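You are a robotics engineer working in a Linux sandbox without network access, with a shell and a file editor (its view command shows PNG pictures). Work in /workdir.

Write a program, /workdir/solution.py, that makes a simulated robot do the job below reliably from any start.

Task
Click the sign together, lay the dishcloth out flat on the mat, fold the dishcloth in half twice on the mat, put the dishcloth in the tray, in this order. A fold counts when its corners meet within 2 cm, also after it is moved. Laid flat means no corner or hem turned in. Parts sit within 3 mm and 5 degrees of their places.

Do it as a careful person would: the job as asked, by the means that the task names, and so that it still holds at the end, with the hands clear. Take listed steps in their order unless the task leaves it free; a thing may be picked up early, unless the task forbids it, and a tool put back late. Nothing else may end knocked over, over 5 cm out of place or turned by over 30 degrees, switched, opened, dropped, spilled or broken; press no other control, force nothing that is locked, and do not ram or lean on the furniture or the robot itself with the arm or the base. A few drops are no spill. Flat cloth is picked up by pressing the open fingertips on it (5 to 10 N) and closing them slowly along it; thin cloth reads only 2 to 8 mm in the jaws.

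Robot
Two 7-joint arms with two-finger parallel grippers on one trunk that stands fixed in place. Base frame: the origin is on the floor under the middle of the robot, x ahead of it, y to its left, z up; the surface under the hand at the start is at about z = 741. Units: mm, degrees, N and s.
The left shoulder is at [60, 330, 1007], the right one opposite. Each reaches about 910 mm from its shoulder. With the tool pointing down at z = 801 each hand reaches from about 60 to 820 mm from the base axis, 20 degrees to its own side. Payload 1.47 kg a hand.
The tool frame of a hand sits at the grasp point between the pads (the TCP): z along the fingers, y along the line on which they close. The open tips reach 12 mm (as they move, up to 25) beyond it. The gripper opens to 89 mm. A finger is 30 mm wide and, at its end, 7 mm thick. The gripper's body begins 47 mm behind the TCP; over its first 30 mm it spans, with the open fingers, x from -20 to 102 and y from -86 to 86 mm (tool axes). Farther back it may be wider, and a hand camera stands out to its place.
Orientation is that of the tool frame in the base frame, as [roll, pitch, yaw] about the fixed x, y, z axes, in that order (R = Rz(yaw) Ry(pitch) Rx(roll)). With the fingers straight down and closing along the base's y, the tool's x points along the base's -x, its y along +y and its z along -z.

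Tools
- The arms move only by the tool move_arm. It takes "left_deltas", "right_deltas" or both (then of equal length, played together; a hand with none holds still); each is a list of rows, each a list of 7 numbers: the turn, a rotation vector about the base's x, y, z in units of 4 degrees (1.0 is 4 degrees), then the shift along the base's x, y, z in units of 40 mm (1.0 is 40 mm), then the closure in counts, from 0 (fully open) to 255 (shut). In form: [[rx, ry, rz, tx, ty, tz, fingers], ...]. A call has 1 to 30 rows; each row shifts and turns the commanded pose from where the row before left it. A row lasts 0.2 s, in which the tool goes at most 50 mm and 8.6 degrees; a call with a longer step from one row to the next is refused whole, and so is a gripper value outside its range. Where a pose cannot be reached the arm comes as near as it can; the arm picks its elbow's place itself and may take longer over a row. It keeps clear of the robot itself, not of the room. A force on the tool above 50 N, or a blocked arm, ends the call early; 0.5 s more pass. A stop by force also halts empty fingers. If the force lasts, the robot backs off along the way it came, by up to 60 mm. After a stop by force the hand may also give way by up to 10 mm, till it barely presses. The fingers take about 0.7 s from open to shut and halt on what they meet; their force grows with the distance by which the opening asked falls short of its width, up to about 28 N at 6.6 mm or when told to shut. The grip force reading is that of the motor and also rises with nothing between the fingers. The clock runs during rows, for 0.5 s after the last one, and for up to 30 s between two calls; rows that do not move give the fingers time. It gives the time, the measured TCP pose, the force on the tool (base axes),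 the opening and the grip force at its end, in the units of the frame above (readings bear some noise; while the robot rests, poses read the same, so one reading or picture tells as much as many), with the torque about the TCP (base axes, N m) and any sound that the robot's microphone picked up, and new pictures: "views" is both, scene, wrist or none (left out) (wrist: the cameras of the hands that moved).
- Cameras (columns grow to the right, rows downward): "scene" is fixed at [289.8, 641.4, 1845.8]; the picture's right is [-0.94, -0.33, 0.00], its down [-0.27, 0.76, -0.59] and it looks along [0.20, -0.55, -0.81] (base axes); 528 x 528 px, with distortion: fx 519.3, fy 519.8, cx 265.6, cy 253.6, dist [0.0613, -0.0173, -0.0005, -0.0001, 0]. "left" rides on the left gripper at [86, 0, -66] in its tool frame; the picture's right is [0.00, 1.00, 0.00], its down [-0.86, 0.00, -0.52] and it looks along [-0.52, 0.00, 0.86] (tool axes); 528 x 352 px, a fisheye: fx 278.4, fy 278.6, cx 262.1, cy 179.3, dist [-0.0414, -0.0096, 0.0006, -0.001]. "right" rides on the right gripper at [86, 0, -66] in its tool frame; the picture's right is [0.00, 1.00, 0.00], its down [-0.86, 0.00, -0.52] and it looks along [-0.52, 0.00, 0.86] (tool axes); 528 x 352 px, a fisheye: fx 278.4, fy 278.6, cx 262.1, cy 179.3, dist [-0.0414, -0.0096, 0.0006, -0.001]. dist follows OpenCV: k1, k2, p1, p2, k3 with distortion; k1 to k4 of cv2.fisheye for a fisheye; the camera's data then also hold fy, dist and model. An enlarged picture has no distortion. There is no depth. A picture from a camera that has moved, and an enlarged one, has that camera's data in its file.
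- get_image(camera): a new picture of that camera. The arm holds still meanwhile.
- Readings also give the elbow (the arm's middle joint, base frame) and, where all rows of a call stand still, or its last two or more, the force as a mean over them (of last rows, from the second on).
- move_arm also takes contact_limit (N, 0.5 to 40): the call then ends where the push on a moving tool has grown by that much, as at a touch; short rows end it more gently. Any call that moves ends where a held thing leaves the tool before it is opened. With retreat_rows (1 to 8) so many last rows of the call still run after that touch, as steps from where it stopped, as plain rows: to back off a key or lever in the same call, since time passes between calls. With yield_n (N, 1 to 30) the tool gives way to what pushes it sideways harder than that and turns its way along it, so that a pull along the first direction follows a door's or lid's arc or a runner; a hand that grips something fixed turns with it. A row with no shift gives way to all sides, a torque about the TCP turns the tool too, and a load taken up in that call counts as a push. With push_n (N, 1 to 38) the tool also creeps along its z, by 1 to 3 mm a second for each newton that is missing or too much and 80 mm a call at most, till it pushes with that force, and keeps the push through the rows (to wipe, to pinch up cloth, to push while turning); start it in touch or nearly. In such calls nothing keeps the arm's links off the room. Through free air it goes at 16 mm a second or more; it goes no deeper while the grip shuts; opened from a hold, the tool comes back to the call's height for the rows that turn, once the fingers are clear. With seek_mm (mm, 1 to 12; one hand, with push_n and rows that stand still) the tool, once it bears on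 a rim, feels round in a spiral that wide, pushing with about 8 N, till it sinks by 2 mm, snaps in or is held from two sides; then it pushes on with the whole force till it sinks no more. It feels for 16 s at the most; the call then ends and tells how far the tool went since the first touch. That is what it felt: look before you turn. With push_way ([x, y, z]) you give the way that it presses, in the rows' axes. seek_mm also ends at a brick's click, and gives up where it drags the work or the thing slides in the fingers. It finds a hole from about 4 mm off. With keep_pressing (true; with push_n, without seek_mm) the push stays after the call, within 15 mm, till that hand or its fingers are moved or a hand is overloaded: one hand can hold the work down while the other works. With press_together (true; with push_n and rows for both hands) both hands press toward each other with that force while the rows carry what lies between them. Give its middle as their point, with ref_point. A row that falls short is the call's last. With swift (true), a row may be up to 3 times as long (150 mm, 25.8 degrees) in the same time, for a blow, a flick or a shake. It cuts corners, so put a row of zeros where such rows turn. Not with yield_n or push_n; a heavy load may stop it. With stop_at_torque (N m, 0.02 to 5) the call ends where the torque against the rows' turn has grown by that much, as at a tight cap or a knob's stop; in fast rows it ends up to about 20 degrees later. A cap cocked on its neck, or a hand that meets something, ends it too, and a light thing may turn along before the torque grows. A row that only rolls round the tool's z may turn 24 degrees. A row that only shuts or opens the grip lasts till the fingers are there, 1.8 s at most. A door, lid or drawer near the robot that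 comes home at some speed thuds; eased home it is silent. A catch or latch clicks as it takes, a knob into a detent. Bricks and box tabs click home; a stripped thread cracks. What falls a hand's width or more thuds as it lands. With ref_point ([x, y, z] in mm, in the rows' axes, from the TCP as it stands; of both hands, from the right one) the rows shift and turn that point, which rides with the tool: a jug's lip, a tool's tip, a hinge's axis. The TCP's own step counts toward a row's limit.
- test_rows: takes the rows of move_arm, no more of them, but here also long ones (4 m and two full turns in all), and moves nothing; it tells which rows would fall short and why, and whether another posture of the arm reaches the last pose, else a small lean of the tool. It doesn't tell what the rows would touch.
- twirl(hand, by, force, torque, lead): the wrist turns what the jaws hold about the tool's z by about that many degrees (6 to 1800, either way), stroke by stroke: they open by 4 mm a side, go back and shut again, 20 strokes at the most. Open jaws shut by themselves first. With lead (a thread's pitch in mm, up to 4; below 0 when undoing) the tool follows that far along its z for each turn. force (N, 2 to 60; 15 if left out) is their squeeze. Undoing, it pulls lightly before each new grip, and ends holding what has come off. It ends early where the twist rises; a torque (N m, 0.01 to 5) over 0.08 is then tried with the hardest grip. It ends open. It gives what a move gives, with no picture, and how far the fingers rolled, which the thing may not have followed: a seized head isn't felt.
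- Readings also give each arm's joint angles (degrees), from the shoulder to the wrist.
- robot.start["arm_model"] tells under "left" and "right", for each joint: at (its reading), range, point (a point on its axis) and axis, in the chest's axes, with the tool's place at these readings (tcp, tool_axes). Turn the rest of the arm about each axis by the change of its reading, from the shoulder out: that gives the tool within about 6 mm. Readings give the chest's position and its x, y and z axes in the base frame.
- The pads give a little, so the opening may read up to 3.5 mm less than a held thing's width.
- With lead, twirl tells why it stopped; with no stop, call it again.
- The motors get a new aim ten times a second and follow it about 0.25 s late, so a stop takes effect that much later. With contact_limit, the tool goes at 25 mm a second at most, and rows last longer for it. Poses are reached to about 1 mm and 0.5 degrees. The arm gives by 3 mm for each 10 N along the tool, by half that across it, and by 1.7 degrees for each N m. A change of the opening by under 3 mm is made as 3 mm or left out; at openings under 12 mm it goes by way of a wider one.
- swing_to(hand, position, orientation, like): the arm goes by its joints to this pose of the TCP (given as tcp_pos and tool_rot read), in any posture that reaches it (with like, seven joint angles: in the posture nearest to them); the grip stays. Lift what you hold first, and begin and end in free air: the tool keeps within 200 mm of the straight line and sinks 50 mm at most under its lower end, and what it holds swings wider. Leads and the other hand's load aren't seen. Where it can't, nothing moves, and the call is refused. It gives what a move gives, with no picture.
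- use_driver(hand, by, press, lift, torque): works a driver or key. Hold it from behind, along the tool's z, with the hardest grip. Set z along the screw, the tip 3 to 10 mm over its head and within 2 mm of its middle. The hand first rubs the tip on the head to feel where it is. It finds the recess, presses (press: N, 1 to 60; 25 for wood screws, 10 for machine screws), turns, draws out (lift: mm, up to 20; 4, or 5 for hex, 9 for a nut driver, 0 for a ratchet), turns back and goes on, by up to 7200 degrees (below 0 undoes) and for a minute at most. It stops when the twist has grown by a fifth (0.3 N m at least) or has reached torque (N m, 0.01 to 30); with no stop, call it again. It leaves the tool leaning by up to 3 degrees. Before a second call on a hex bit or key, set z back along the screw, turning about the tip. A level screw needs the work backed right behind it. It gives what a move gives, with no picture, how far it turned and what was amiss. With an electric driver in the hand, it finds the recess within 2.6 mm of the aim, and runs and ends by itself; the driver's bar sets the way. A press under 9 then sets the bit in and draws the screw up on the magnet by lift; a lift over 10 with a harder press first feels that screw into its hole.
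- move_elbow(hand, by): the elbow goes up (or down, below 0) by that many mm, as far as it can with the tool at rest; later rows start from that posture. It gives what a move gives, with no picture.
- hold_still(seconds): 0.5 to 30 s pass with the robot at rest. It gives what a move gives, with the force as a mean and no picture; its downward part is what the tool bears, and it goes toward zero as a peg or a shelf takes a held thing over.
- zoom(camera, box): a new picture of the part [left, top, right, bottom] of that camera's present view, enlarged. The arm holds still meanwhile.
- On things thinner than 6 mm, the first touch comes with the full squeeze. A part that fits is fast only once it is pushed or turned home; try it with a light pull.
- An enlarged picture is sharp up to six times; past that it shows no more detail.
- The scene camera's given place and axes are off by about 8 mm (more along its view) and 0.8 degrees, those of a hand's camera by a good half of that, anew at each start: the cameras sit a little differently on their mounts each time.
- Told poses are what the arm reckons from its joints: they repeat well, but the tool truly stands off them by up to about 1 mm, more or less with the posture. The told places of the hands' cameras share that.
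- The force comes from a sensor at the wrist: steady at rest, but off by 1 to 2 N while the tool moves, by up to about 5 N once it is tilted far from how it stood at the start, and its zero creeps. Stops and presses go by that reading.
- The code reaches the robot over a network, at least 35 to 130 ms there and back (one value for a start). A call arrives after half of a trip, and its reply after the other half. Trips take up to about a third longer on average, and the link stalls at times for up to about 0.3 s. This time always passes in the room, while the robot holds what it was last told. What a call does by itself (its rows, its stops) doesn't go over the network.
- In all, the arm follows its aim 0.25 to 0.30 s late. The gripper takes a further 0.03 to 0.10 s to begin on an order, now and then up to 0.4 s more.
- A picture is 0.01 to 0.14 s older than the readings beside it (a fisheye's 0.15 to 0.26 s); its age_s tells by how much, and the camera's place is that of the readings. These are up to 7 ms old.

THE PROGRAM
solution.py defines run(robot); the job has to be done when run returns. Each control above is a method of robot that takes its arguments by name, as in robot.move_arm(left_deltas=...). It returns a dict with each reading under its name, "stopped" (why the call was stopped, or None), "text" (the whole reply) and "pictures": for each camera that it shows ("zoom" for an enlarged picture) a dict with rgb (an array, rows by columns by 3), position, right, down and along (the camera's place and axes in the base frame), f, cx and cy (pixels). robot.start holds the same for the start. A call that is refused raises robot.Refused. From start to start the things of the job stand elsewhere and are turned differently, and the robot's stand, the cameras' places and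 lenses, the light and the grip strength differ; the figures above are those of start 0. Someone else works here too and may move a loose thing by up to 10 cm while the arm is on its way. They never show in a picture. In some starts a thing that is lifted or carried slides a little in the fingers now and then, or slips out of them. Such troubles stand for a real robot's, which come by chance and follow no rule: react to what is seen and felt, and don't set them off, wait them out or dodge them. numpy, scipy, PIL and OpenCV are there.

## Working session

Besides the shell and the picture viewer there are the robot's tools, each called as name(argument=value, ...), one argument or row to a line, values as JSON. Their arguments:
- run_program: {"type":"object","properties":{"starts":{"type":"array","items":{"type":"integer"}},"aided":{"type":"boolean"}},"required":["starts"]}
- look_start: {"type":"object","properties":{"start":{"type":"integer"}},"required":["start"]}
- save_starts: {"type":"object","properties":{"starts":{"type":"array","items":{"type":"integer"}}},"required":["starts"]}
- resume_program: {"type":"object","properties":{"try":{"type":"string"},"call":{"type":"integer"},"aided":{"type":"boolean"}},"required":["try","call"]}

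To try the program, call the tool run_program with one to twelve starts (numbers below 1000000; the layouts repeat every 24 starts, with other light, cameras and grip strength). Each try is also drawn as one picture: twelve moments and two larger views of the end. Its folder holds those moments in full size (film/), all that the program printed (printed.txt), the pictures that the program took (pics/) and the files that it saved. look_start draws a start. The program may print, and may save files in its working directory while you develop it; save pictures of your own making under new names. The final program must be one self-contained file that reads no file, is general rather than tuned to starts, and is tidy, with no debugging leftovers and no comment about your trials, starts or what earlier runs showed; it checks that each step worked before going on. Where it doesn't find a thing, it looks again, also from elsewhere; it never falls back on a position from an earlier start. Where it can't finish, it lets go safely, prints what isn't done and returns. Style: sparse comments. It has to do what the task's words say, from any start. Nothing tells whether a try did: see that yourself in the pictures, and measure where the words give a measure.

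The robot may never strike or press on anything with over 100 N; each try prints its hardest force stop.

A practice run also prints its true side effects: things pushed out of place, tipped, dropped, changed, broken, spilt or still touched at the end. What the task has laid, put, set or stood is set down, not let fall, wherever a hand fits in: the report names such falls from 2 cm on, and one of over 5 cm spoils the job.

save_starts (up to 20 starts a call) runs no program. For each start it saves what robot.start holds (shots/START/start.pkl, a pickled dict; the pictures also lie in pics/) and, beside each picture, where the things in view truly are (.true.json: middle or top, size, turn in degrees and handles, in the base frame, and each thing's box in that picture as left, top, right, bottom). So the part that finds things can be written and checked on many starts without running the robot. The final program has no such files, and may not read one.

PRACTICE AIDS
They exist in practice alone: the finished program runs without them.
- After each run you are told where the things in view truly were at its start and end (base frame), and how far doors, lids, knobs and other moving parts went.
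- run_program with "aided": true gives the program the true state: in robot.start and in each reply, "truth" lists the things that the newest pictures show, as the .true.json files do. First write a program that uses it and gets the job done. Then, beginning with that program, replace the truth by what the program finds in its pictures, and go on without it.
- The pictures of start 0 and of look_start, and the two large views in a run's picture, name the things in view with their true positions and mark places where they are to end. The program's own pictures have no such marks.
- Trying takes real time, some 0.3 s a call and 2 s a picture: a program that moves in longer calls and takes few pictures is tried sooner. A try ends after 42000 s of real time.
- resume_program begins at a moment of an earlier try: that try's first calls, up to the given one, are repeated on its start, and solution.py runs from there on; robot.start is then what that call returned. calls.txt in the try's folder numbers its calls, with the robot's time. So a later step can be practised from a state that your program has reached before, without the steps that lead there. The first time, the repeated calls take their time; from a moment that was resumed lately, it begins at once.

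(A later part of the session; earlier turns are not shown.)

```bash
cd /workdir && cat src/e_chart.py
```

```text
# ---------------------------------------------------------------- finding things

# Ranges of log R/G, log B/G and log G, each less the table's own.
SHADES = {
    "table": ((-0.09, 0.06), (-0.10, 0.20), (-1.2, 0.5)),
    "mat": ((0.04, 0.135), (-0.32, -0.19), (-0.3, 0.55)),
    "tray": ((-0.12, 0.055), (-0.45, -0.17), (0.2, 2)),
    "paper": ((0.11, 0.25), (-0.30, -0.12), (0.05, 2)),
    "black": ((0.08, 0.26), (-0.25, -0.09), (-1.5, -0.1)),
    "steel": ((0.09, 0.24), (-0.225, -0.08), (0.0, 2)),
    "red": ((0.62, 3), (-0.45, 0.05), (-1.5, 0.3)),
    "yellow": ((0.1, 0.55), (-3, -0.58), (-1, 2)),
    "brown": ((0.27, 0.62), (-0.95, -0.37), (-0.9, 0.6)),
    "cloth": ((0.145, 3), (-0.37, -0.19), (-1.3, 2)),
}
CELL = 2.0
KIT = ((Foot, 1), (Card, 1), (Clip, 1), (Frame, 1), (Post, 2))
OUTLOOKS = {"left": ((430, 400), (640, 420), (640, 140)), "right": ((640, -60), (640, -350), (440, -130))}


def shades(view):
    """The picture's colours less those of the table, which is the bluest large thing in it."""
    r, g, b = np.log(cv2.GaussianBlur(view.rgb, (0, 0), 0.9) + 4).transpose(2, 0, 1)
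    colours = np.stack([r - g, b - g, g], -1)
    lit = colours[g > np.percentile(g, 90) - 1.3]
    blueness = lit[:, 1] - lit[:, 0]
    mode = np.percentile(blueness, 96)
    for _ in range(3):
        mode = np.median(blueness[np.abs(blueness - mode) < 0.08])
    return colours - np.median(lit[np.abs(blueness - mode) < 0.08], 0)


def grown(mask, mm):
    """The mask grown by so many millimetres, or shrunk if below zero."""
    if mm < 0:
        return ~grown(~mask, -mm)
    return cv2.distanceTransform(np.uint8(~mask), cv2.DIST_L2, 5) <= mm / CELL


def largest(mask):
    _, labels, stats, _ = cv2.connectedComponentsWithStats(np.uint8(mask))
    return labels == 1 + stats[1:, 4].argmax() if len(stats) > 1 else mask


def footprint(pieces, half):
    mask = np.zeros((2 * half + 1, 2 * half + 1), np.uint8)
    for piece in pieces:
        cv2.fillConvexPoly(mask, cv2.convexHull(np.int32((piece[:, 1::-1] / CELL + half) * 16)), 1, shift=4)
    return mask > 0


def share(layer, mask):
    """The mean of a layer under a mask, for each place of the mask."""
    return cv2.filter2D(layer, -1, np.float32(mask) / mask.sum(), borderType=cv2.BORDER_CONSTANT)


class Chart:
    """The table seen from above, put together from wide pictures."""

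    def __init__(self, views, low=(130, -720), high=(1030, 800)):
        self.views = views
        self.grid = np.stack(np.meshgrid(*(np.arange(a, a + (b - a) // (4 * CELL) * 4 * CELL - 1, CELL) for a, b in zip(low[:2], high[:2])), indexing="ij"), -1)
        self.colours = [shades(view) for view in views]
        self.free = [~own_hand(view, 5 if view.mount.any() else 16) & (colours[..., 2] > -1.7)
                     for view, colours in zip(views, self.colours)]

    def cover(self, pieces, margin=5):
        """Leaves out whatever these pieces account for."""
        self.free = [free & ~stencil(view, pieces, margin) for view, free in zip(self.views, self.free)]

    def layer(self, shade, z):
        """For each cell at this height, how far the pictures show this shade there; steep views count most."""
        coarse = cv2.resize(self.grid, None, fx=0.25, fy=0.25)
        points = np.dstack([coarse, np.full(coarse.shape[:2], z)])
        low, high = np.transpose(SHADES[shade])
        shown, seen = 0, 0.02
        for view, colours, free in zip(self.views, self.colours, self.free):
            pixels, weight = (cv2.resize(np.float32(values), self.grid.shape[1::-1])
                              for values in (view.project(points), unit(view.origin - points)[..., 2] ** 6))
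            match = ((colours > low) & (colours < high)).all(-1) & free
            both = cv2.remap(np.float32(np.dstack([match, free])), pixels, None, cv2.INTER_LINEAR)
            shown, seen = shown + both[..., 0] * weight, seen + both[..., 1] * weight
        return shown / seen

    def best(self, score, yaws):
        """The best value, place and yaw of a map that is made for each yaw."""
        found = []
        for yaw in yaws:
            values = score(turn(Z, yaw))
            cell = np.unravel_index(values.argmax(), values.shape)
            found.append((values[cell], at(self.grid[cell], TABLE), yaw))
        return max(found, key=lambda way: way[0])

    def slab(self, evidence, size, yaws):
        piece = block((-size[0] / 2, size[0] / 2), (-size[1] / 2, size[1] / 2), (0,))

        def score(R):
            return share(evidence, footprint([piece @ R.T], int(norm(piece[0]) / CELL) + 2))

        return self.best(score, self.best(score, yaws)[2] + np.arange(-2, 2.1, 0.5))

    def find(self, kind, allowed):
        found = [(self.spot(kind, R, allowed), handicap) for R, handicap in kind.lies]
        return max(found, key=lambda way: way[0][0] - way[1])[0]

    def spot(self, kind, R, allowed):
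        """Score and pose of the likeliest part of this kind that lies in orientation R, at any yaw."""
        model = kind(Z * 0, R)
        pieces = placed(model.solid, -model.centre, R)
        floor, top = np.vstack(pieces)[:, 2].min(), np.vstack(pieces)[:, 2].max()
        cuts = [(self.layer(kind.shade, round(TABLE + kind.raised + (top - floor) * level)),
                 [piece * kind.core for piece in pieces if piece[:, 2].min() <= floor + (top - floor) * level <= piece[:, 2].max()])
                for level in kind.levels]
        clutter = 0.5 * self.layer("cloth", 741) + self.layer("brown", 750) if kind is Post else 0

        def score(spin):
            masks = [footprint(placed(cut, 0, spin), 44) for _, cut in cuts]
            around = grown(masks[0], 20) & ~grown(masks[0], 10)
            inside = np.mean([share(layer, mask) for (layer, _), mask in zip(cuts, masks)], 0)
            return (inside - share(0.7 * cuts[0][0] + clutter, around)) * allowed

        value, p, yaw = self.best(score, range(0, 360 if kind is Frame else 180, 10))
        return value, (p + Z * (kind.raised - floor) - turn(Z, yaw) @ model.centre, turn(Z, yaw) @ R)


def look_over(rig, shift=0):
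    """Wide pictures of the whole table, each with the camera that took it."""
    views = {}
    for hand in rig.hands:
        hand.other.park()
        hand.grip(89)
        for place in OUTLOOKS[hand.side]:
            place = at(place, TABLE) + shift * Y - abs(shift) * X
            R = tool(0 if place[0] > 560 else hand.outward(place), 31)
            hand.go(hand.eye.pose(place, R, 390), R)
            views[hand.eye.wide()] = hand.eye
    return views


def find_furniture(rig, chart):
    """Places the table's edges, the mat, the leaflet and the carton."""
    table, paper = chart.layer("table", 741), chart.layer("paper", 741)
    rig.low, rig.high = np.percentile(chart.grid[grown(grown(table > 0.5, -8), 8)], (0.05, 99.95), axis=0)
    sure, p, yaw = chart.slab(chart.layer("mat", 741) - table, (330, 460), range(-16, 17, 4))
    rig.mat = at(p, MAT), yaw

    def foot_line(R):
        bands = ([block((0, 24), (-210, 210), (0,))], [block((-20, 0), (-210, 210), (0,))],
                 [block((0, 24), (212 * s, 240 * s), (0,)) for s in (1, -1)])
        return sum(share(layer, footprint(placed(band, 0, R), 130)) for layer, band in zip((paper, table, table / 2), bands))

    upright, p, yaw = chart.best(foot_line, range(-40, 41, 2))
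    if sure < 0.5 or upright < 1.5:
        raise Failed("the mat and the leaflet are not in sight")
    R = turn(Z, yaw)
    rig.fixtures = {"leaflet": [Box(p + R @ (96 + 46 * s, 0, 133), R @ turn(Y, -19 * s), (12, 424, 284)) for s in (1, -1)]}
    brown = largest(grown(grown(chart.layer("brown", 810) > 0.5, -25), 25))
    if brown.any():
        middle, size, yaw = cv2.minAreaRect(np.float32(chart.grid[brown]))
        rig.fixtures["carton"] = [Box(at(middle, TABLE + 58), turn(Z, yaw), (*np.maximum(np.add(size, 30), 200), 116))]


def find_tray(rig, chart):
    evidence = chart.layer("tray", 803) - chart.layer("table", 803) - chart.layer("mat", 803)
    sure, p, yaw = chart.slab(evidence, (406, 274), range(-90, 90, 4))
    if sure < 0.35:
        raise Failed("the tray is not in sight")
    rig.fixtures["tray"] = [Box(p + Z * 32, turn(Z, yaw), (412, 280, 64))]


def mask_known(rig, chart, sought=None):
    """Covers all that is known in the pictures and returns the cells in which a part could be."""
    lettering = Box(rig.mat[0] - heading(rig.mat[1]) * 141, turn(Z, rig.mat[1]), (16, 120, 1))
    for view, free in zip(chart.views, chart.free):
        ground = view.onto(np.indices(view.size).T, TABLE)[..., :2]
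        free &= ((ground > rig.low + 10) & (ground < rig.high - 10)).all(-1)
    for box in itertools.chain([lettering], *(boxes for name, boxes in rig.fixtures.items()
                                              if name != "block" or type(sought) is not Card)):
        chart.cover([box.lattice()], 4)
    for part in rig.parts:
        if not part.stands_on(sought):
            chart.cover(part.pieces(), 2)
    allowed = ((chart.grid > rig.low + 25) & (chart.grid < rig.high - 25)).all(-1)
    return allowed & (rig.fixtures["leaflet"][0].distance(np.dstack([chart.grid, np.full(allowed.shape, TABLE)])) > 4)


def find_parts(rig, views):
    """Adds the parts that are not accounted for, leaving out places where a closer look has shown nothing."""
    chart = Chart(views, rig.low, rig.high)
    free = mask_known(rig, chart) * np.clip(1.25 - norm(chart.grid - rig.mat[0][:2]) / 1500, 0, 1)
    for kind, count in KIT:
        allowed = free.copy()
        for part in rig.doubted:
            allowed *= (norm(chart.grid - part.centre[:2]) > 30) | (type(part) is not kind)
        for _ in range(count - len(rig.all(kind))):
            sure, pose = chart.find(kind, allowed)
            if sure > 0.33:
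                rig.parts.append(kind(*pose))
                chart.cover(rig.parts[-1].pieces(), 6)


def settle_on(rig, part, views, reach):
    """Fits a part that rests on the table; returns the share of its outline that the pictures confirm."""
    lean, rise = 3 if part.name == "card" else 0, 0.3 if views[0].mount.any() else 5
    return measure(rig, part, views, (reach, reach, rise), (lean, 0, reach),
                   [r for r in (12, 8, 5, 3, 2, 1, 0.6) if r <= 1.5 * reach], turn(Z, bearing(part.R[:, 0])))


def recognise(rig, part, eye):
    """Searches for the part around its last place and measures it."""
    kind, before = type(part), part.pose
    chart = Chart([eye.wide()], part.centre - 170, part.centre + 170)
    nearness = np.clip(1.1 - norm(chart.grid - part.centre[:2]) / 400, 0, 1)
    sure, (p, R) = chart.find(kind, mask_known(rig, chart, part) * nearness)
    if sure < 0.25:
        return False
    sighting = kind(p, R @ turn(Z, 180) if kind is Foot and R[:, 0] @ part.R[:, 0] < 0 else R)
    view, fits = eye.zoom(sighting.centre, 170), []
    for guess in sighting.guesses():
        part.place(*guess)
        fits.append((settle_on(rig, part, [view], 6), part.pose))
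    support, pose = max(fits, key=lambda way: way[0])
    part.confirmed = support > (0.8 if kind is Post and sighting.upright else 0.63)
    part.place(*(pose if part.confirmed else before))
    if part.confirmed and kind is Card:
        rig.fixtures["block"] = [Box(at(part.p, TABLE + 10), turn(Z, bearing(part.R[:, 0])), (76, 28, 20))]
    return part.confirmed


def inspect(rig, part):
    """Looks at a part from close by, from several places if need be; tells whether it is there."""
    hands = sorted((hand for hand in rig.hands if not hand.held), key=lambda hand: norm(part.p - hand.chain.shoulder))
    tried = []
    for hand in hands:
        spots = hand.eye.vantages(part.centre, hand.outward(part.p) + np.arange(-70, 71, 35), (20, 35, 50), (250,), alone=True)

        def drawback(spot):
            ray = unit(part.centre - spot[0] - spot[1] @ hand.eye.place)
            return (spot[3] + 8 * (1 + ray[2]) + 12 * abs(abs(ray @ part.R[:, 1]) - part.facing)
                    + sum(max(0, 40 - norm(turn_between(R, spot[1]))) for R in tried) / 4)

        for _ in range(min(len(spots), 3 - len(tried))):
            spot = min(spots, key=drawback)
            tried.append(spot[1])
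            hand.other.park()
            hand.grip(89)
            hand.go(*spot[:3])
            if recognise(rig, part, hand.eye):
                return True
    return False


def take_stock(rig, views, kinds):
    """Finds parts in the wide pictures and keeps those of these kinds only if a closer look bears them out."""
    for _ in range(4):
        find_parts(rig, views)
        wrong = [part for kind in kinds for part in rig.all(kind) if not (part.host or part.confirmed or inspect(rig, part))]
        rig.doubted += wrong
        rig.parts = [part for part in rig.parts if part not in wrong]
        if not wrong:
            return


def survey(rig):
    """Charts the table and calibrates both cameras on the sign's foot."""
    views = {}
    for shift in (0, 60, -60):
        views.update(look_over(rig, shift))
        try:
            chart = Chart(list(views))
            find_furniture(rig, chart)
            find_tray(rig, chart)
            take_stock(rig, list(views), [Foot])
            for foot, hand in itertools.product(rig.all(Foot), rig.hands):
                if not hand.eye.calibrated:
                    calibrate(hand, foot)
        except Failed as why:
            print(f"Looking again: {why}.")
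        if all(hand.eye.calibrated for hand in rig.hands):
            break
        rig.parts, rig.doubted = [], []
    else:
        raise Failed("the things on the table were not found")
    chart = Chart([view.mounted(eye.mount) for view, eye in views.items()])
    find_furniture(rig, chart)
    find_tray(rig, chart)
    rig.parts = rig.all(Foot)
    take_stock(rig, chart.views, [kind for kind, _ in KIT])
```

```bash
cd /workdir && cat src/f_plan.py src/g_sign.py src/dbg.py
```

```text
# ---------------------------------------------------------------- choosing grips

HOVER = 50.0


def compose(pose, local):
    return pose[0] + pose[1] @ local[0], pose[1] @ local[1]


def opening_for(width):
    return float(np.clip(width + 15, 28, 89))


def effort(hand, grips, poses, part=None):
    """How hard each grip is in each pose, infinite if impossible: as the part is taken, or as the given part is held."""
    cost, free = np.full((len(grips), len(poses)), np.inf), []
    for (i, grip), (j, pose) in itertools.product(enumerate(grips), enumerate(poses)):
        p, R = compose(pose, grip.hold if part else grip.take)
        if norm(p - 240 * R[:, 2] - hand.chain.shoulder) > 760 or R[2, 2] > -0.1:
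            continue
        balls = hand.shape(p + np.outer((0, 0.4, 1), Z * HOVER), np.tile(R, (3, 1, 1)), opening_for(grip.width))
        above = balls[0, :, 2] - balls[0, :, 3] - TABLE
        gap = hand.rig.clearance(balls, [part], floor=False).min()
        if gap > 2 and above.min() > -1 and above[balls[0, :, 3] > 8].min() > 5:
            free.append((i, j, p, R, max(0, 6 - gap) / 2))
    if free:
        i, j, p, R, tight = map(np.array, zip(*free))
        q, strain = hand.chain.postures(p, R)
        strain = np.maximum(strain, hand.chain.solve(p + Z * HOVER, R, q, relax=0)[1])
        clear = hand.rig.clearance(hand.chain.links(q), [part]) > 10
        cost[i, j] = np.where((strain < 25) & clear, strain + tight, np.inf)
    return cost


def best_few(hand, grips, cost, count):
    order = np.argsort(cost)[:min(count, np.isfinite(cost).sum())]
    return hand, [grips[i] for i in order], np.array(cost)[order]


def cheapest(ways, poses, part):
    """For each pose, the (cost, hand, grip) that brings the part there best."""
    best = [(np.inf, None, None)] * len(poses)
    for hand, grips, cost in ways:
        total = effort(hand, grips, poses, part) + cost[:, None]
        for j in range(len(poses) if grips else 0):
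            if total[:, j].min() < best[j][0]:
                best[j] = total[:, j].min(), hand, grips[total[:, j].argmin()]
    return best


def plan(rig, part, seat, spot):
    """Hand, grip, pose and whether that is the seat; if not, it is a pose on the spot from which the seat is in reach."""
    seats = [(seat[0], seat[1] @ turn(Z, spin)) for spin in part.spins]
    grips = part.grips()
    costs = [(hand, effort(hand, grips, [part.pose])[:, 0] + [grip.drawback for grip in grips]) for hand in rig.hands]
    firm = [best_few(hand, grips, np.where([grip.firm for grip in grips], cost, np.inf), 20) for hand, cost in costs]
    plans = [(*way, pose, True) for way, pose in zip(cheapest(firm, seats, part), seats)]
    rests = part.rests(spot)
    if min(way[0] for way in plans) > 9 and rests:
        finals = [grip for grip in type(part)(*rests[0]).grips() if grip.firm and grip.drawback < 2]
        onward = [best_few(hand, finals, effort(hand, finals, seats, part).min(1) + [grip.drawback for grip in finals], 4)
                  for hand in rig.hands]
        first = cheapest([best_few(hand, grips, cost, 8) for hand, cost in costs], rests, part)
        for (cost, hand, grip), then, pose in zip(first, cheapest(onward, rests, part), rests):
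            plans.append((0.6 * (cost + then[0]) + 5, hand, grip, pose, False))
    best = min(plans, key=lambda way: way[0])
    if best[0] > 60:
        raise Failed(f"no hand can take the {part.name}")
    return best[1:]


# ---------------------------------------------------------------- handling the parts

SEATS = ((Post, Foot, (32, 0, 14)), (Post, Foot, (-32, 0, 14)), (Frame, Foot, (0, 0, 74)),
         (Card, Frame, (0, 0, 17)), (Clip, Card, (0, 0, 50)))


def locate(rig, kind):
    """A loose part of this kind; the table is searched again, and from under the cloth, if none is known."""
    for shift in (0, 60, -60, None):
        for part in sorted(rig.all(kind), key=lambda part: part.fumbled):
            if not part.host:
                if part.confirmed or inspect(rig, part):
                    return part
                rig.parts.remove(part)
        if shift is None:
            raise Hopeless(f"the {kind.__name__.lower()} was not found")
        if shift == 60 or not (shift or rig.dropped):
            uncover(rig)
        rig.doubted = []
        take_stock(rig, list(look_over(rig, shift)), [kind])


def pick(hand, part, grip):
    p, R = compose(part.pose, grip.take)
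    part.confirmed, part.fumbled = False, part.fumbled + 1
    hand.other.park()
    hand.grip(opening_for(grip.width))
    hand.go(p + Z * HOVER, R)
    if settle_on(hand.rig, part, [hand.eye.zoom(part.centre, 130)], 4) < (0.62 if part.fumbled == 1 else 0.42):
        raise Failed(f"the {part.name} has been moved")
    p, R = compose(part.pose, grip.take)
    hand.move(p + Z * 35, R, rest=1)
    hand.play(hand.line(p, step=5), contact_limit=5)
    if hand.p[2] < p[2] + 3:
        hand.grip(0)
    if not -4.5 < hand.width - grip.width < 2.5 or hand.width < 0.3:
        hand.grip(opening_for(grip.width))
        hand.move(hand.aim_p + Z * HOVER)
        raise Failed(f"the {part.name} was not gripped")
    R = hand.R @ grip.hold[1].T
    part.place(hand.p - R @ grip.hold[0], R, holder=hand)
    hand.held, hand.squeezed = part, float(hand.width)
    hand.move(hand.aim_p + Z * 18, step=4)
    hand.move(hand.aim_p + Z * (HOVER - 18), step=12)


def still_held(hand):
    if hand.width < hand.squeezed - min(2, hand.squeezed / 2):
        part, hand.held, hand.rig.dropped = hand.held, None, True
        hand.rig.parts.remove(part)
        raise Failed(f"the {part.name} slipped out of the fingers")


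def tool_for(hand, pose):
    """The pose of the tool that brings the held part to this pose."""
    p, R = hand.held.local
    return pose[0] - pose[1] @ R.T @ p, pose[1] @ R.T


def let_go(hand, pose, host=None):
    hand.grip(opening_for(hand.squeezed))
    part, hand.held = hand.held, None
    part.place(*pose, host=host)
    top = max(piece[:, 2].max() for piece in part.pieces())
    hand.move(at(hand.aim_p, max(hand.aim_p[2] + HOVER, top + 40)), step=12)


def set_down(hand, pose):
    p, R = tool_for(hand, pose)
    hand.go(p + Z * HOVER, R)
    still_held(hand)
    hand.move(p + Z * 14)
    hand.play(hand.line(p - Z * 3, step=3), contact_limit=2.5)
    let_go(hand, pose)


def watch(hand, point):
    """Brings the other camera to look at the point along this hand's closing line; returns the cameras that see it."""
    watcher = hand.other
    watcher.grip(89)
    spots = watcher.eye.vantages(point, watcher.outward(point) + np.arange(-60, 61, 20), (50, 65, 78), (270, 340), 8)
    arm = hand.body(hand.q[None], hand.width)[0]
    arm = arm[arm[:, 3] > 10]

    def drawback(spot):
        camera = spot[0] + spot[1] @ watcher.eye.place
        line = np.linspace(camera, point, 12)[:-1, None]
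        gap = (norm(line - arm[:, :3]) - arm[:, 3]).min()
        return (spot[3] + 12 * (1 - abs(unit(point - camera) @ hand.R[:, 1])) + max(0, 30 - gap) / 4
                + max(0, 45 - watcher.room(spot[2][None], 89)[0]) / 4)

    for spot in sorted(spots, key=drawback)[:3]:
        try:
            watcher.go(*spot[:3])
            return [hand.eye, watcher.eye]
        except Failed:
            continue
    return [hand.eye]


def sight_in(hand, eyes, foot, host):
    """Measures the held part and the sign with both cameras."""
    rig, part = hand.rig, hand.held
    views = [eye.zoom(part.centre, 140) for eye in eyes]
    if measure(rig, part, views, (4, 0.5, 4), (0.3, 4, 0.3), axes=hand.R) < 0.6:
        if measure(rig, part, views, (10, 0.5, 10), (0.5, 15, 0.5), (20, 16, 12, 8, 5, 3, 2, 1, 0.6), hand.R) < 0.42:
            raise Failed(f"the {part.name} is not seen in the fingers")
    views = [eye.zoom((foot.centre + host.centre) / 2, 170 + host.p[2] - TABLE) for eye in eyes]
    if settle_on(rig, foot, views, 6) < 0.35:
        raise Failed("the foot has been moved")
    if host is not foot:
        views = [eye.zoom(host.centre, 140) for eye in eyes]
        measure(rig, host, views, (0.7, 0.7, 0.7), (0.7, 0.3, 0.5), (3, 2, 1, 0.6), host.R)


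def click_in(hand, foot, host, seat):
    """Fits the held part into its seat, which is given in the host's frame."""
    part = hand.held
    p, R = tool_for(hand, compose(host.pose, seat))
    hand.other.park()
    hand.go(p + Z * HOVER, R)
    still_held(hand)
    eyes = watch(hand, (part.centre + compose(host.pose, seat)[0]) / 2)
    sight_in(hand, eyes, foot, host)
    pose = compose(host.pose, seat)
    p, R = tool_for(hand, pose)
    for along, across in ((0, 0), (0, 1), (0, -1), (1.3, 0), (-1.3, 0), (0, 2), (0, -2)):
        hand.home_in(p + host.R @ (along, across, 0) + Z * (part.travel + 5), R)
        zero = hand.force
        hand.play(hand.line(hand.aim_p - Z * (part.travel + 6), step=2), contact_limit=3)
        dbg(part.name, along, across, 'left', hand.p - p, hand.force)
        if hand.p[2] > p[2] + part.resists:
            bear_down(hand, zero, 6, p[2])
            dbg('  pushed', hand.p - p, hand.force)
        if hand.p[2] < p[2] + part.resists:
            break
    else:
        raise Failed(f"the {part.name} does not go in")
    home = bear_down(hand, zero, part.takes, p[2] - 5)
    let_go(hand, pose, host)
    if not home:
        press_home(hand.rig, part)


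def bear_down(hand, zero, limit, lowest):
    """Pushes straight down till a click is heard or the limit is reached, then eases off; tells whether it got so far.

    Under load the arm gives outward and pitches, which would jam the part; each step takes that back.
    """
    p, R, aim_R, home = hand.p, hand.R, hand.aim_R, False
    way = -Z - 0.27 * heading(hand.outward(p))
    for _ in range(20):
        sideways = at(0.3 * (hand.force - zero) + (p - hand.p) * (0.3 if hand.held else 1), 0)
        step = (hand.aim_p + min(3.5, limit / 3) * way + sideways, R @ hand.R.T @ hand.aim_R, None)
        stopped = hand.play([step, (None, None, None)])
        dbg2('     ', (hand.p - p).round(1), (hand.force - zero).round(1), stopped or '', 'snap' if 'snap' in hand.rig.reading['text'] else '')
        home = "snap" in hand.rig.reading["text"] or (hand.force - zero)[2] > limit
        if home or stopped or hand.p[2] < lowest:
            break
    hand.play(hand.line(hand.p, aim_R, rows=4))
    return home


def press_home(rig, part):
    """Presses on the part from above with the shut fingertips, or with their lower edge where the tool has to lean."""
    top, lift, ways = part.p + part.R[:, 2] * part.crown, Z * (part.height - part.crown + 30), []
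    tilts = np.repeat((0, 15, 30), 4)
    tools = np.array([tool(bearing(part.R[:, 0]) + spin, tilt) for spin, tilt in zip(itertools.cycle((0, 90, 180, 270)), tilts)])
    places = top - tools[:, :, 2] * tip(0) + tools[:, :, 0] * 14 * (tilts > 0)[:, None]
    for hand in rig.hands:
        q, strain = hand.chain.postures(places, tools)
        strain = np.maximum(strain, hand.chain.solve(places + lift, tools, q, relax=0)[1])
        cost = strain + tilts / 5 + 100 * (hand.room(q, 0, [other for other in rig.parts if other.host], alone=True) < 5)
        cost += 50 * (part.crown < part.height) * (np.abs(tools[:, :, 0] @ part.R[:, 0]) > 0.5) * (tilts > 0)
        ways.append((cost.min(), hand, places[cost.argmin()], tools[cost.argmin()]))
    _, hand, p, R = min(ways, key=lambda way: way[0])
    hand.other.park()
    hand.grip(0)
    hand.go(p + lift, R)
    hand.home_in(p + Z * 14, R)
    zero = hand.force
    hand.play(hand.line(hand.aim_p - Z * 17, step=3), contact_limit=3)
    dbg('press left', hand.p - p, hand.side, round(np.degrees(np.arccos(-R[2, 2]))))
    home = bear_down(hand, zero, 38, p[2] - 6)
    hand.move(p + lift)
    return home


def proudness(rig, part):
    """How far a fitted part stands above its seat; None if it is not seen there."""
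    foot, seat = rig.all(Foot)[0], part.local
    hands = sorted(rig.hands, key=lambda hand: norm(part.p - hand.chain.shoulder))
    for hand in hands:
        spots = hand.eye.vantages(part.centre, hand.outward(part.p) + np.arange(-40, 41, 20), (50, 65), (260,), alone=True)
        for spot in sorted(spots, key=lambda spot: spot[3] + 6 * abs(spot[1][:, 0] @ foot.R[:, 0]) - 4 * spot[1][2, 2])[:1]:
            hand.other.park()
            hand.grip(89)
            hand.go(*spot[:3])
            views = [hand.eye.zoom((part.centre + foot.centre) / 2, 150 + part.p[2] - TABLE)]
            rig.parts.remove(part)
            settle_on(rig, foot, views, 4)
            rig.parts.append(part)
            support = measure(rig, part, views, (0.7, 0.5, 5), (0.5, 1.5, 0.5), axes=part.R)
            proud, part.local = part.local[0][2] - seat[0][2], seat
            dbg('check', part.name, round(support, 2), round(proud, 1))
            if support > 0.5:
                return proud
    return None


def back_off(rig):
    """Takes both hands up and away from whatever they are close to."""
    for hand in rig.hands:
        hand.aim_p, hand.aim_R = hand.p, hand.R
        if hand.held is None and hand.opening < 20:
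            hand.grip(45)
        if hand.room(hand.q[None], hand.width, alone=True)[0] < 25:
            hand.play(hand.line(hand.p + Z * 60, step=12))


def free_spot(rig):
    spots = np.array([rig.mat[0] + (dx, dy, 0) for dx in (0, -70, 60) for dy in (-40, -130, 40)])
    return spots[np.minimum(rig.clearance(np.c_[spots, np.zeros(len(spots))][:, None], floor=False), 130).argmax()]


def make_sure(rig, part):
    """Looks at a fitted part and presses it home if it stands proud."""
    for _ in range(3):
        proud = proudness(rig, part)
        if proud is None:
            rig.parts.remove(part)
            rig.dropped = True
            raise Failed(f"the {part.name} is not in its place")
        if proud < 2:
            return
        press_home(rig, part)
    raise Hopeless(f"the {part.name} does not go home")


def mount(rig, kind, host, place):
    """Gets one part into its place on the host, picking up from wherever a failed attempt has left off."""
    foot, seat, troubles = rig.all(Foot)[0], (np.array(place, float), np.eye(3)), 0
    for _ in range(10):
        hand = next((hand for hand in rig.hands if hand.held), None)
        fitted = [part for part in rig.all(kind) if part.host and norm(part.local[0] - place) < 10]
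        try:
            if fitted:
                return make_sure(rig, fitted[0])
            if hand:
                still_held(hand)
                if not inspect(rig, foot):
                    raise Failed("the foot was not found")
                if troubles % 2 == 0 and hand.held.rests(foot.p):
                    put_aside(hand)
                    continue
            else:
                part = locate(rig, kind)
                hand, grip, pose, final = plan(rig, part, compose(host.pose, seat), free_spot(rig))
                dbg('PLAN', part.name, hand.side, final)
                pick(hand, part, grip)
                if not final:
                    set_down(hand, pose)
                    continue
                seat = seat[0], host.R.T @ pose[1]
            click_in(hand, foot, host, seat)
        except Failed as why:
            print(f"Trying again: {why}.")
            troubles += 1
            back_off(rig)
    raise Hopeless(f"the {kind.__name__.lower()} could not be fitted")


def put_aside(hand):
    """Sets the held part down on the mat in the way that suits the arm best."""
    part = hand.held
    rests = part.rests(free_spot(hand.rig))
    rests += [(p, R @ turn(Z, spin)) for p, R in rests for spin in part.spins if type(part) is Post]
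    hold = (-part.local[1].T @ part.local[0], part.local[1].T)
    hand.held = None
    cost = effort(hand, [Grip(hold, hold, hand.squeezed, True, 0)], rests, part)[0]
    hand.held = part
    if not np.isfinite(cost.min()):
        raise Failed(f"the {part.name} cannot be set down")
    hand.other.park()
    set_down(hand, rests[cost.argmin()])


def build_sign(rig):
    for kind, host, place in SEATS:
        mount(rig, kind, next(part for part in rig.all(host) if host is Foot or part.host), place)

# ======== development only
import pickle, time
np.set_printoptions(precision=2, suppress=True, linewidth=200)
LOG = []; CAP=600; VERBOSE=False
_call = Rig.call
def _logged(self, control, **a):
    if len(LOG)>CAP: raise Hopeless("call cap")
    r = _call(self, control, **a); LOG.append(r); return r
Rig.call = _logged
def show(h, tag=''):
    r = h.rig.reading; s = h.side
    extra = ' / '.join(l for l in r['text'].split('\n') if l and not l.startswith(('left_', 'right_', 'chest', 'time', 'left joints', 'right joints')))
    print(tag, '#%d' % len(LOG), 't', r['time'], s[0], r[s + '_tcp_pos'], r[s + '_tool_rot'], 'F', r[s + '_ft_force'], 'T', r[s + '_wrist_torque'], 'w', r[s + '_gripper_width'], 'q', np.round(r[s + '_joint angles']).astype(int).tolist(), extra)
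def truth(rig, name, say=True):
    for r in LOG[::-1] + [rig.robot.start]:
        t = [t for t in r.get('truth') or [] if t['name'] == name]
        if t:
            if say: print('  T', name, [(k.get('centre', k.get('top')), k.get('yaw'), k.get('tilt'), k.get('foot_top_z')) for k in t])
            return t
def dzoom(h, P, size):
    p, R = h.p, h.R
    Q = np.array([[0, 1, 0], [-.8567, 0, -.5158], [-.5158, 0, .8567]]) @ (R.T @ (P - p) - [86, 0, -66])
    r = np.hypot(Q[0], Q[1]) + 1e-9; th = np.arctan2(r, Q[2]); d = th * (1 - .0414 * th ** 2)
    u = 278 * d * Q[:2] / r + [264, 176]; hw = min(174, size / 2 / norm(Q) * 278); u = np.clip(u, hw, [528 - hw, 352 - hw])
    return h.rig.call('zoom', camera=h.side, box=[int(u[0] - hw), int(u[1] - hw), int(u[0] + hw), int(u[1] + hw)])['pictures']['zoom']
def dlook(P, yaw, elev, dist):
    R = tool(yaw, 90 - elev + 31)
    return np.array(P) - R @ [-.5158, 0, .8567] * dist - R @ [86, 0, -66], R
def nextcfg():
    L = open('/workdir/dev/cfgs.txt').read().strip().split('\n'); open('/workdir/dev/cfgs.txt', 'w').write('\n'.join(L[1:]) + '\n'); print('CFG', L[0]); return eval('dict(%s)' % L[0])
def true_part(t):
    cls={'sign foot':Foot,'sign post':Post,'card frame':Frame,'offer card':Card,'header clip':Clip}[t['name']]
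    R=turn(Z,t['yaw'])
    if cls is Post and t['tilt']>45: R=R@turn(Y,90)
    if cls is Card: R=R@turn(X,-t['tilt'])
    q=cls(np.zeros(3),R); q.place(np.array(t['centre'],float)-R[:,2]*q.height/2,R)
    if cls in (Foot,Frame) and q.p[2]<745: q.place(at(q.p,TABLE),R)
    return q
def true_scene(rig,T):
    M=np.array(T['mat'][0]['top']); F=at(M+[225,100,0],740)
    rig.parts=[Foot(F,turn(Z,-90))]+[true_part(t) for n in ('sign post','card frame','offer card','header clip') for t in T[n]]
    c=T['offer card'][0]; rig.fixtures['block']=[Box(at(np.array(c['centre'])-heading(c['yaw']+90)*1.5,TABLE+10),turn(Z,c['yaw']),(76,28,20))]
    t=T['show tray'][0]; rig.fixtures['tray']=[Box(at(t['top'],771),turn(Z,t['yaw']),(275,407,63))]
    t=T['leaflet'][0] if 'leaflet' in T else dict(centre=F+[185,30,0],yaw=-90)
    c=np.array(t['centre'],float); R=turn(Z,t['yaw'])
    rig.fixtures['leaflet']=[Box(at(c,873)+R@[0,s*46,0],R@turn(X,s*19),(420,10,282)) for s in (1,-1)]
    return M
_measure=measure; SHOTS=[]; KEEP=False; MUTE=None
def measure(rig,part,views,*a,**k):
    p0,R0=part.centre,part.R; before=part.pose; s=_measure(rig,part,views,*a,**k)
    if KEEP: pickle.dump(dict(name=part.name,before=before,after=part.pose,held=bool(part.holder),a=a,k=k,screens=[(b.centre,b.R,b.half*2) for b in screens(rig,part)],views=[({**v.picture,'rgb':cv2.imencode('.png',v.picture['rgb'])[1]},v.p,v.R,v.width,v.mount) for v in views]),open('m%03d.pkl'%len(SHOTS),'wb'))
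    if MUTE is not None: MUTE.append(s)
    else: (dbg if s<.62 or norm(part.centre-p0)>3.5 else dbg2)('  meas m%d'%len(SHOTS),part.name,'sup %.2f'%s,part.centre.round(1),'d',(part.centre-p0).round(1),turn_between(R0,part.R).round(1))
    for v in views:
        im=(255*(v.rgb/255)**.7).astype(np.uint8); pts=np.vstack([outline(v,placed(m.look()[0],*m.pose),screens(rig,m),2)[0] for m in rig.parts if m.stands_on(part)])
        for u in v.project(pts): cv2.circle(im,tuple((u*8).round().astype(int).tolist()),11,(0,255,0),-1,shift=3)
        cv2.putText(im,'%d %s %.2f'%(len(LOG),part.name,s),(5,30),0,1,(255,0,255),2); cv2.imwrite('m%03d.jpg'%len(SHOTS),im[...,::-1]); SHOTS.append(0)
    return s
def all_truth(rig):
    T={}
    for r in [rig.robot.start]+LOG:
        for t in r.get('truth') or []: T.setdefault(t['name'],{})[tuple(np.round(np.array(t.get('centre',t.get('top')))/30)) if 'post' in t['name'] else 0]=t
    return {k:list(v.values()) for k,v in T.items()}

def dbg2(*a): print('#%d'%len(LOG),*a,file=open('log.txt','a'))
def dbg(*a): dbg2(*a); QUIET or print('#%d'%len(LOG),*a)
QUIET=False
_rec=recognise
def recognise(rig,part,eye):
    global MUTE
    MUTE=[]; ok=_rec(rig,part,eye); (dbg2 if ok else dbg)(' rec m%d'%len(SHOTS),part.name,ok,np.round(MUTE,2),part.centre.round()); MUTE=None
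    return ok
```

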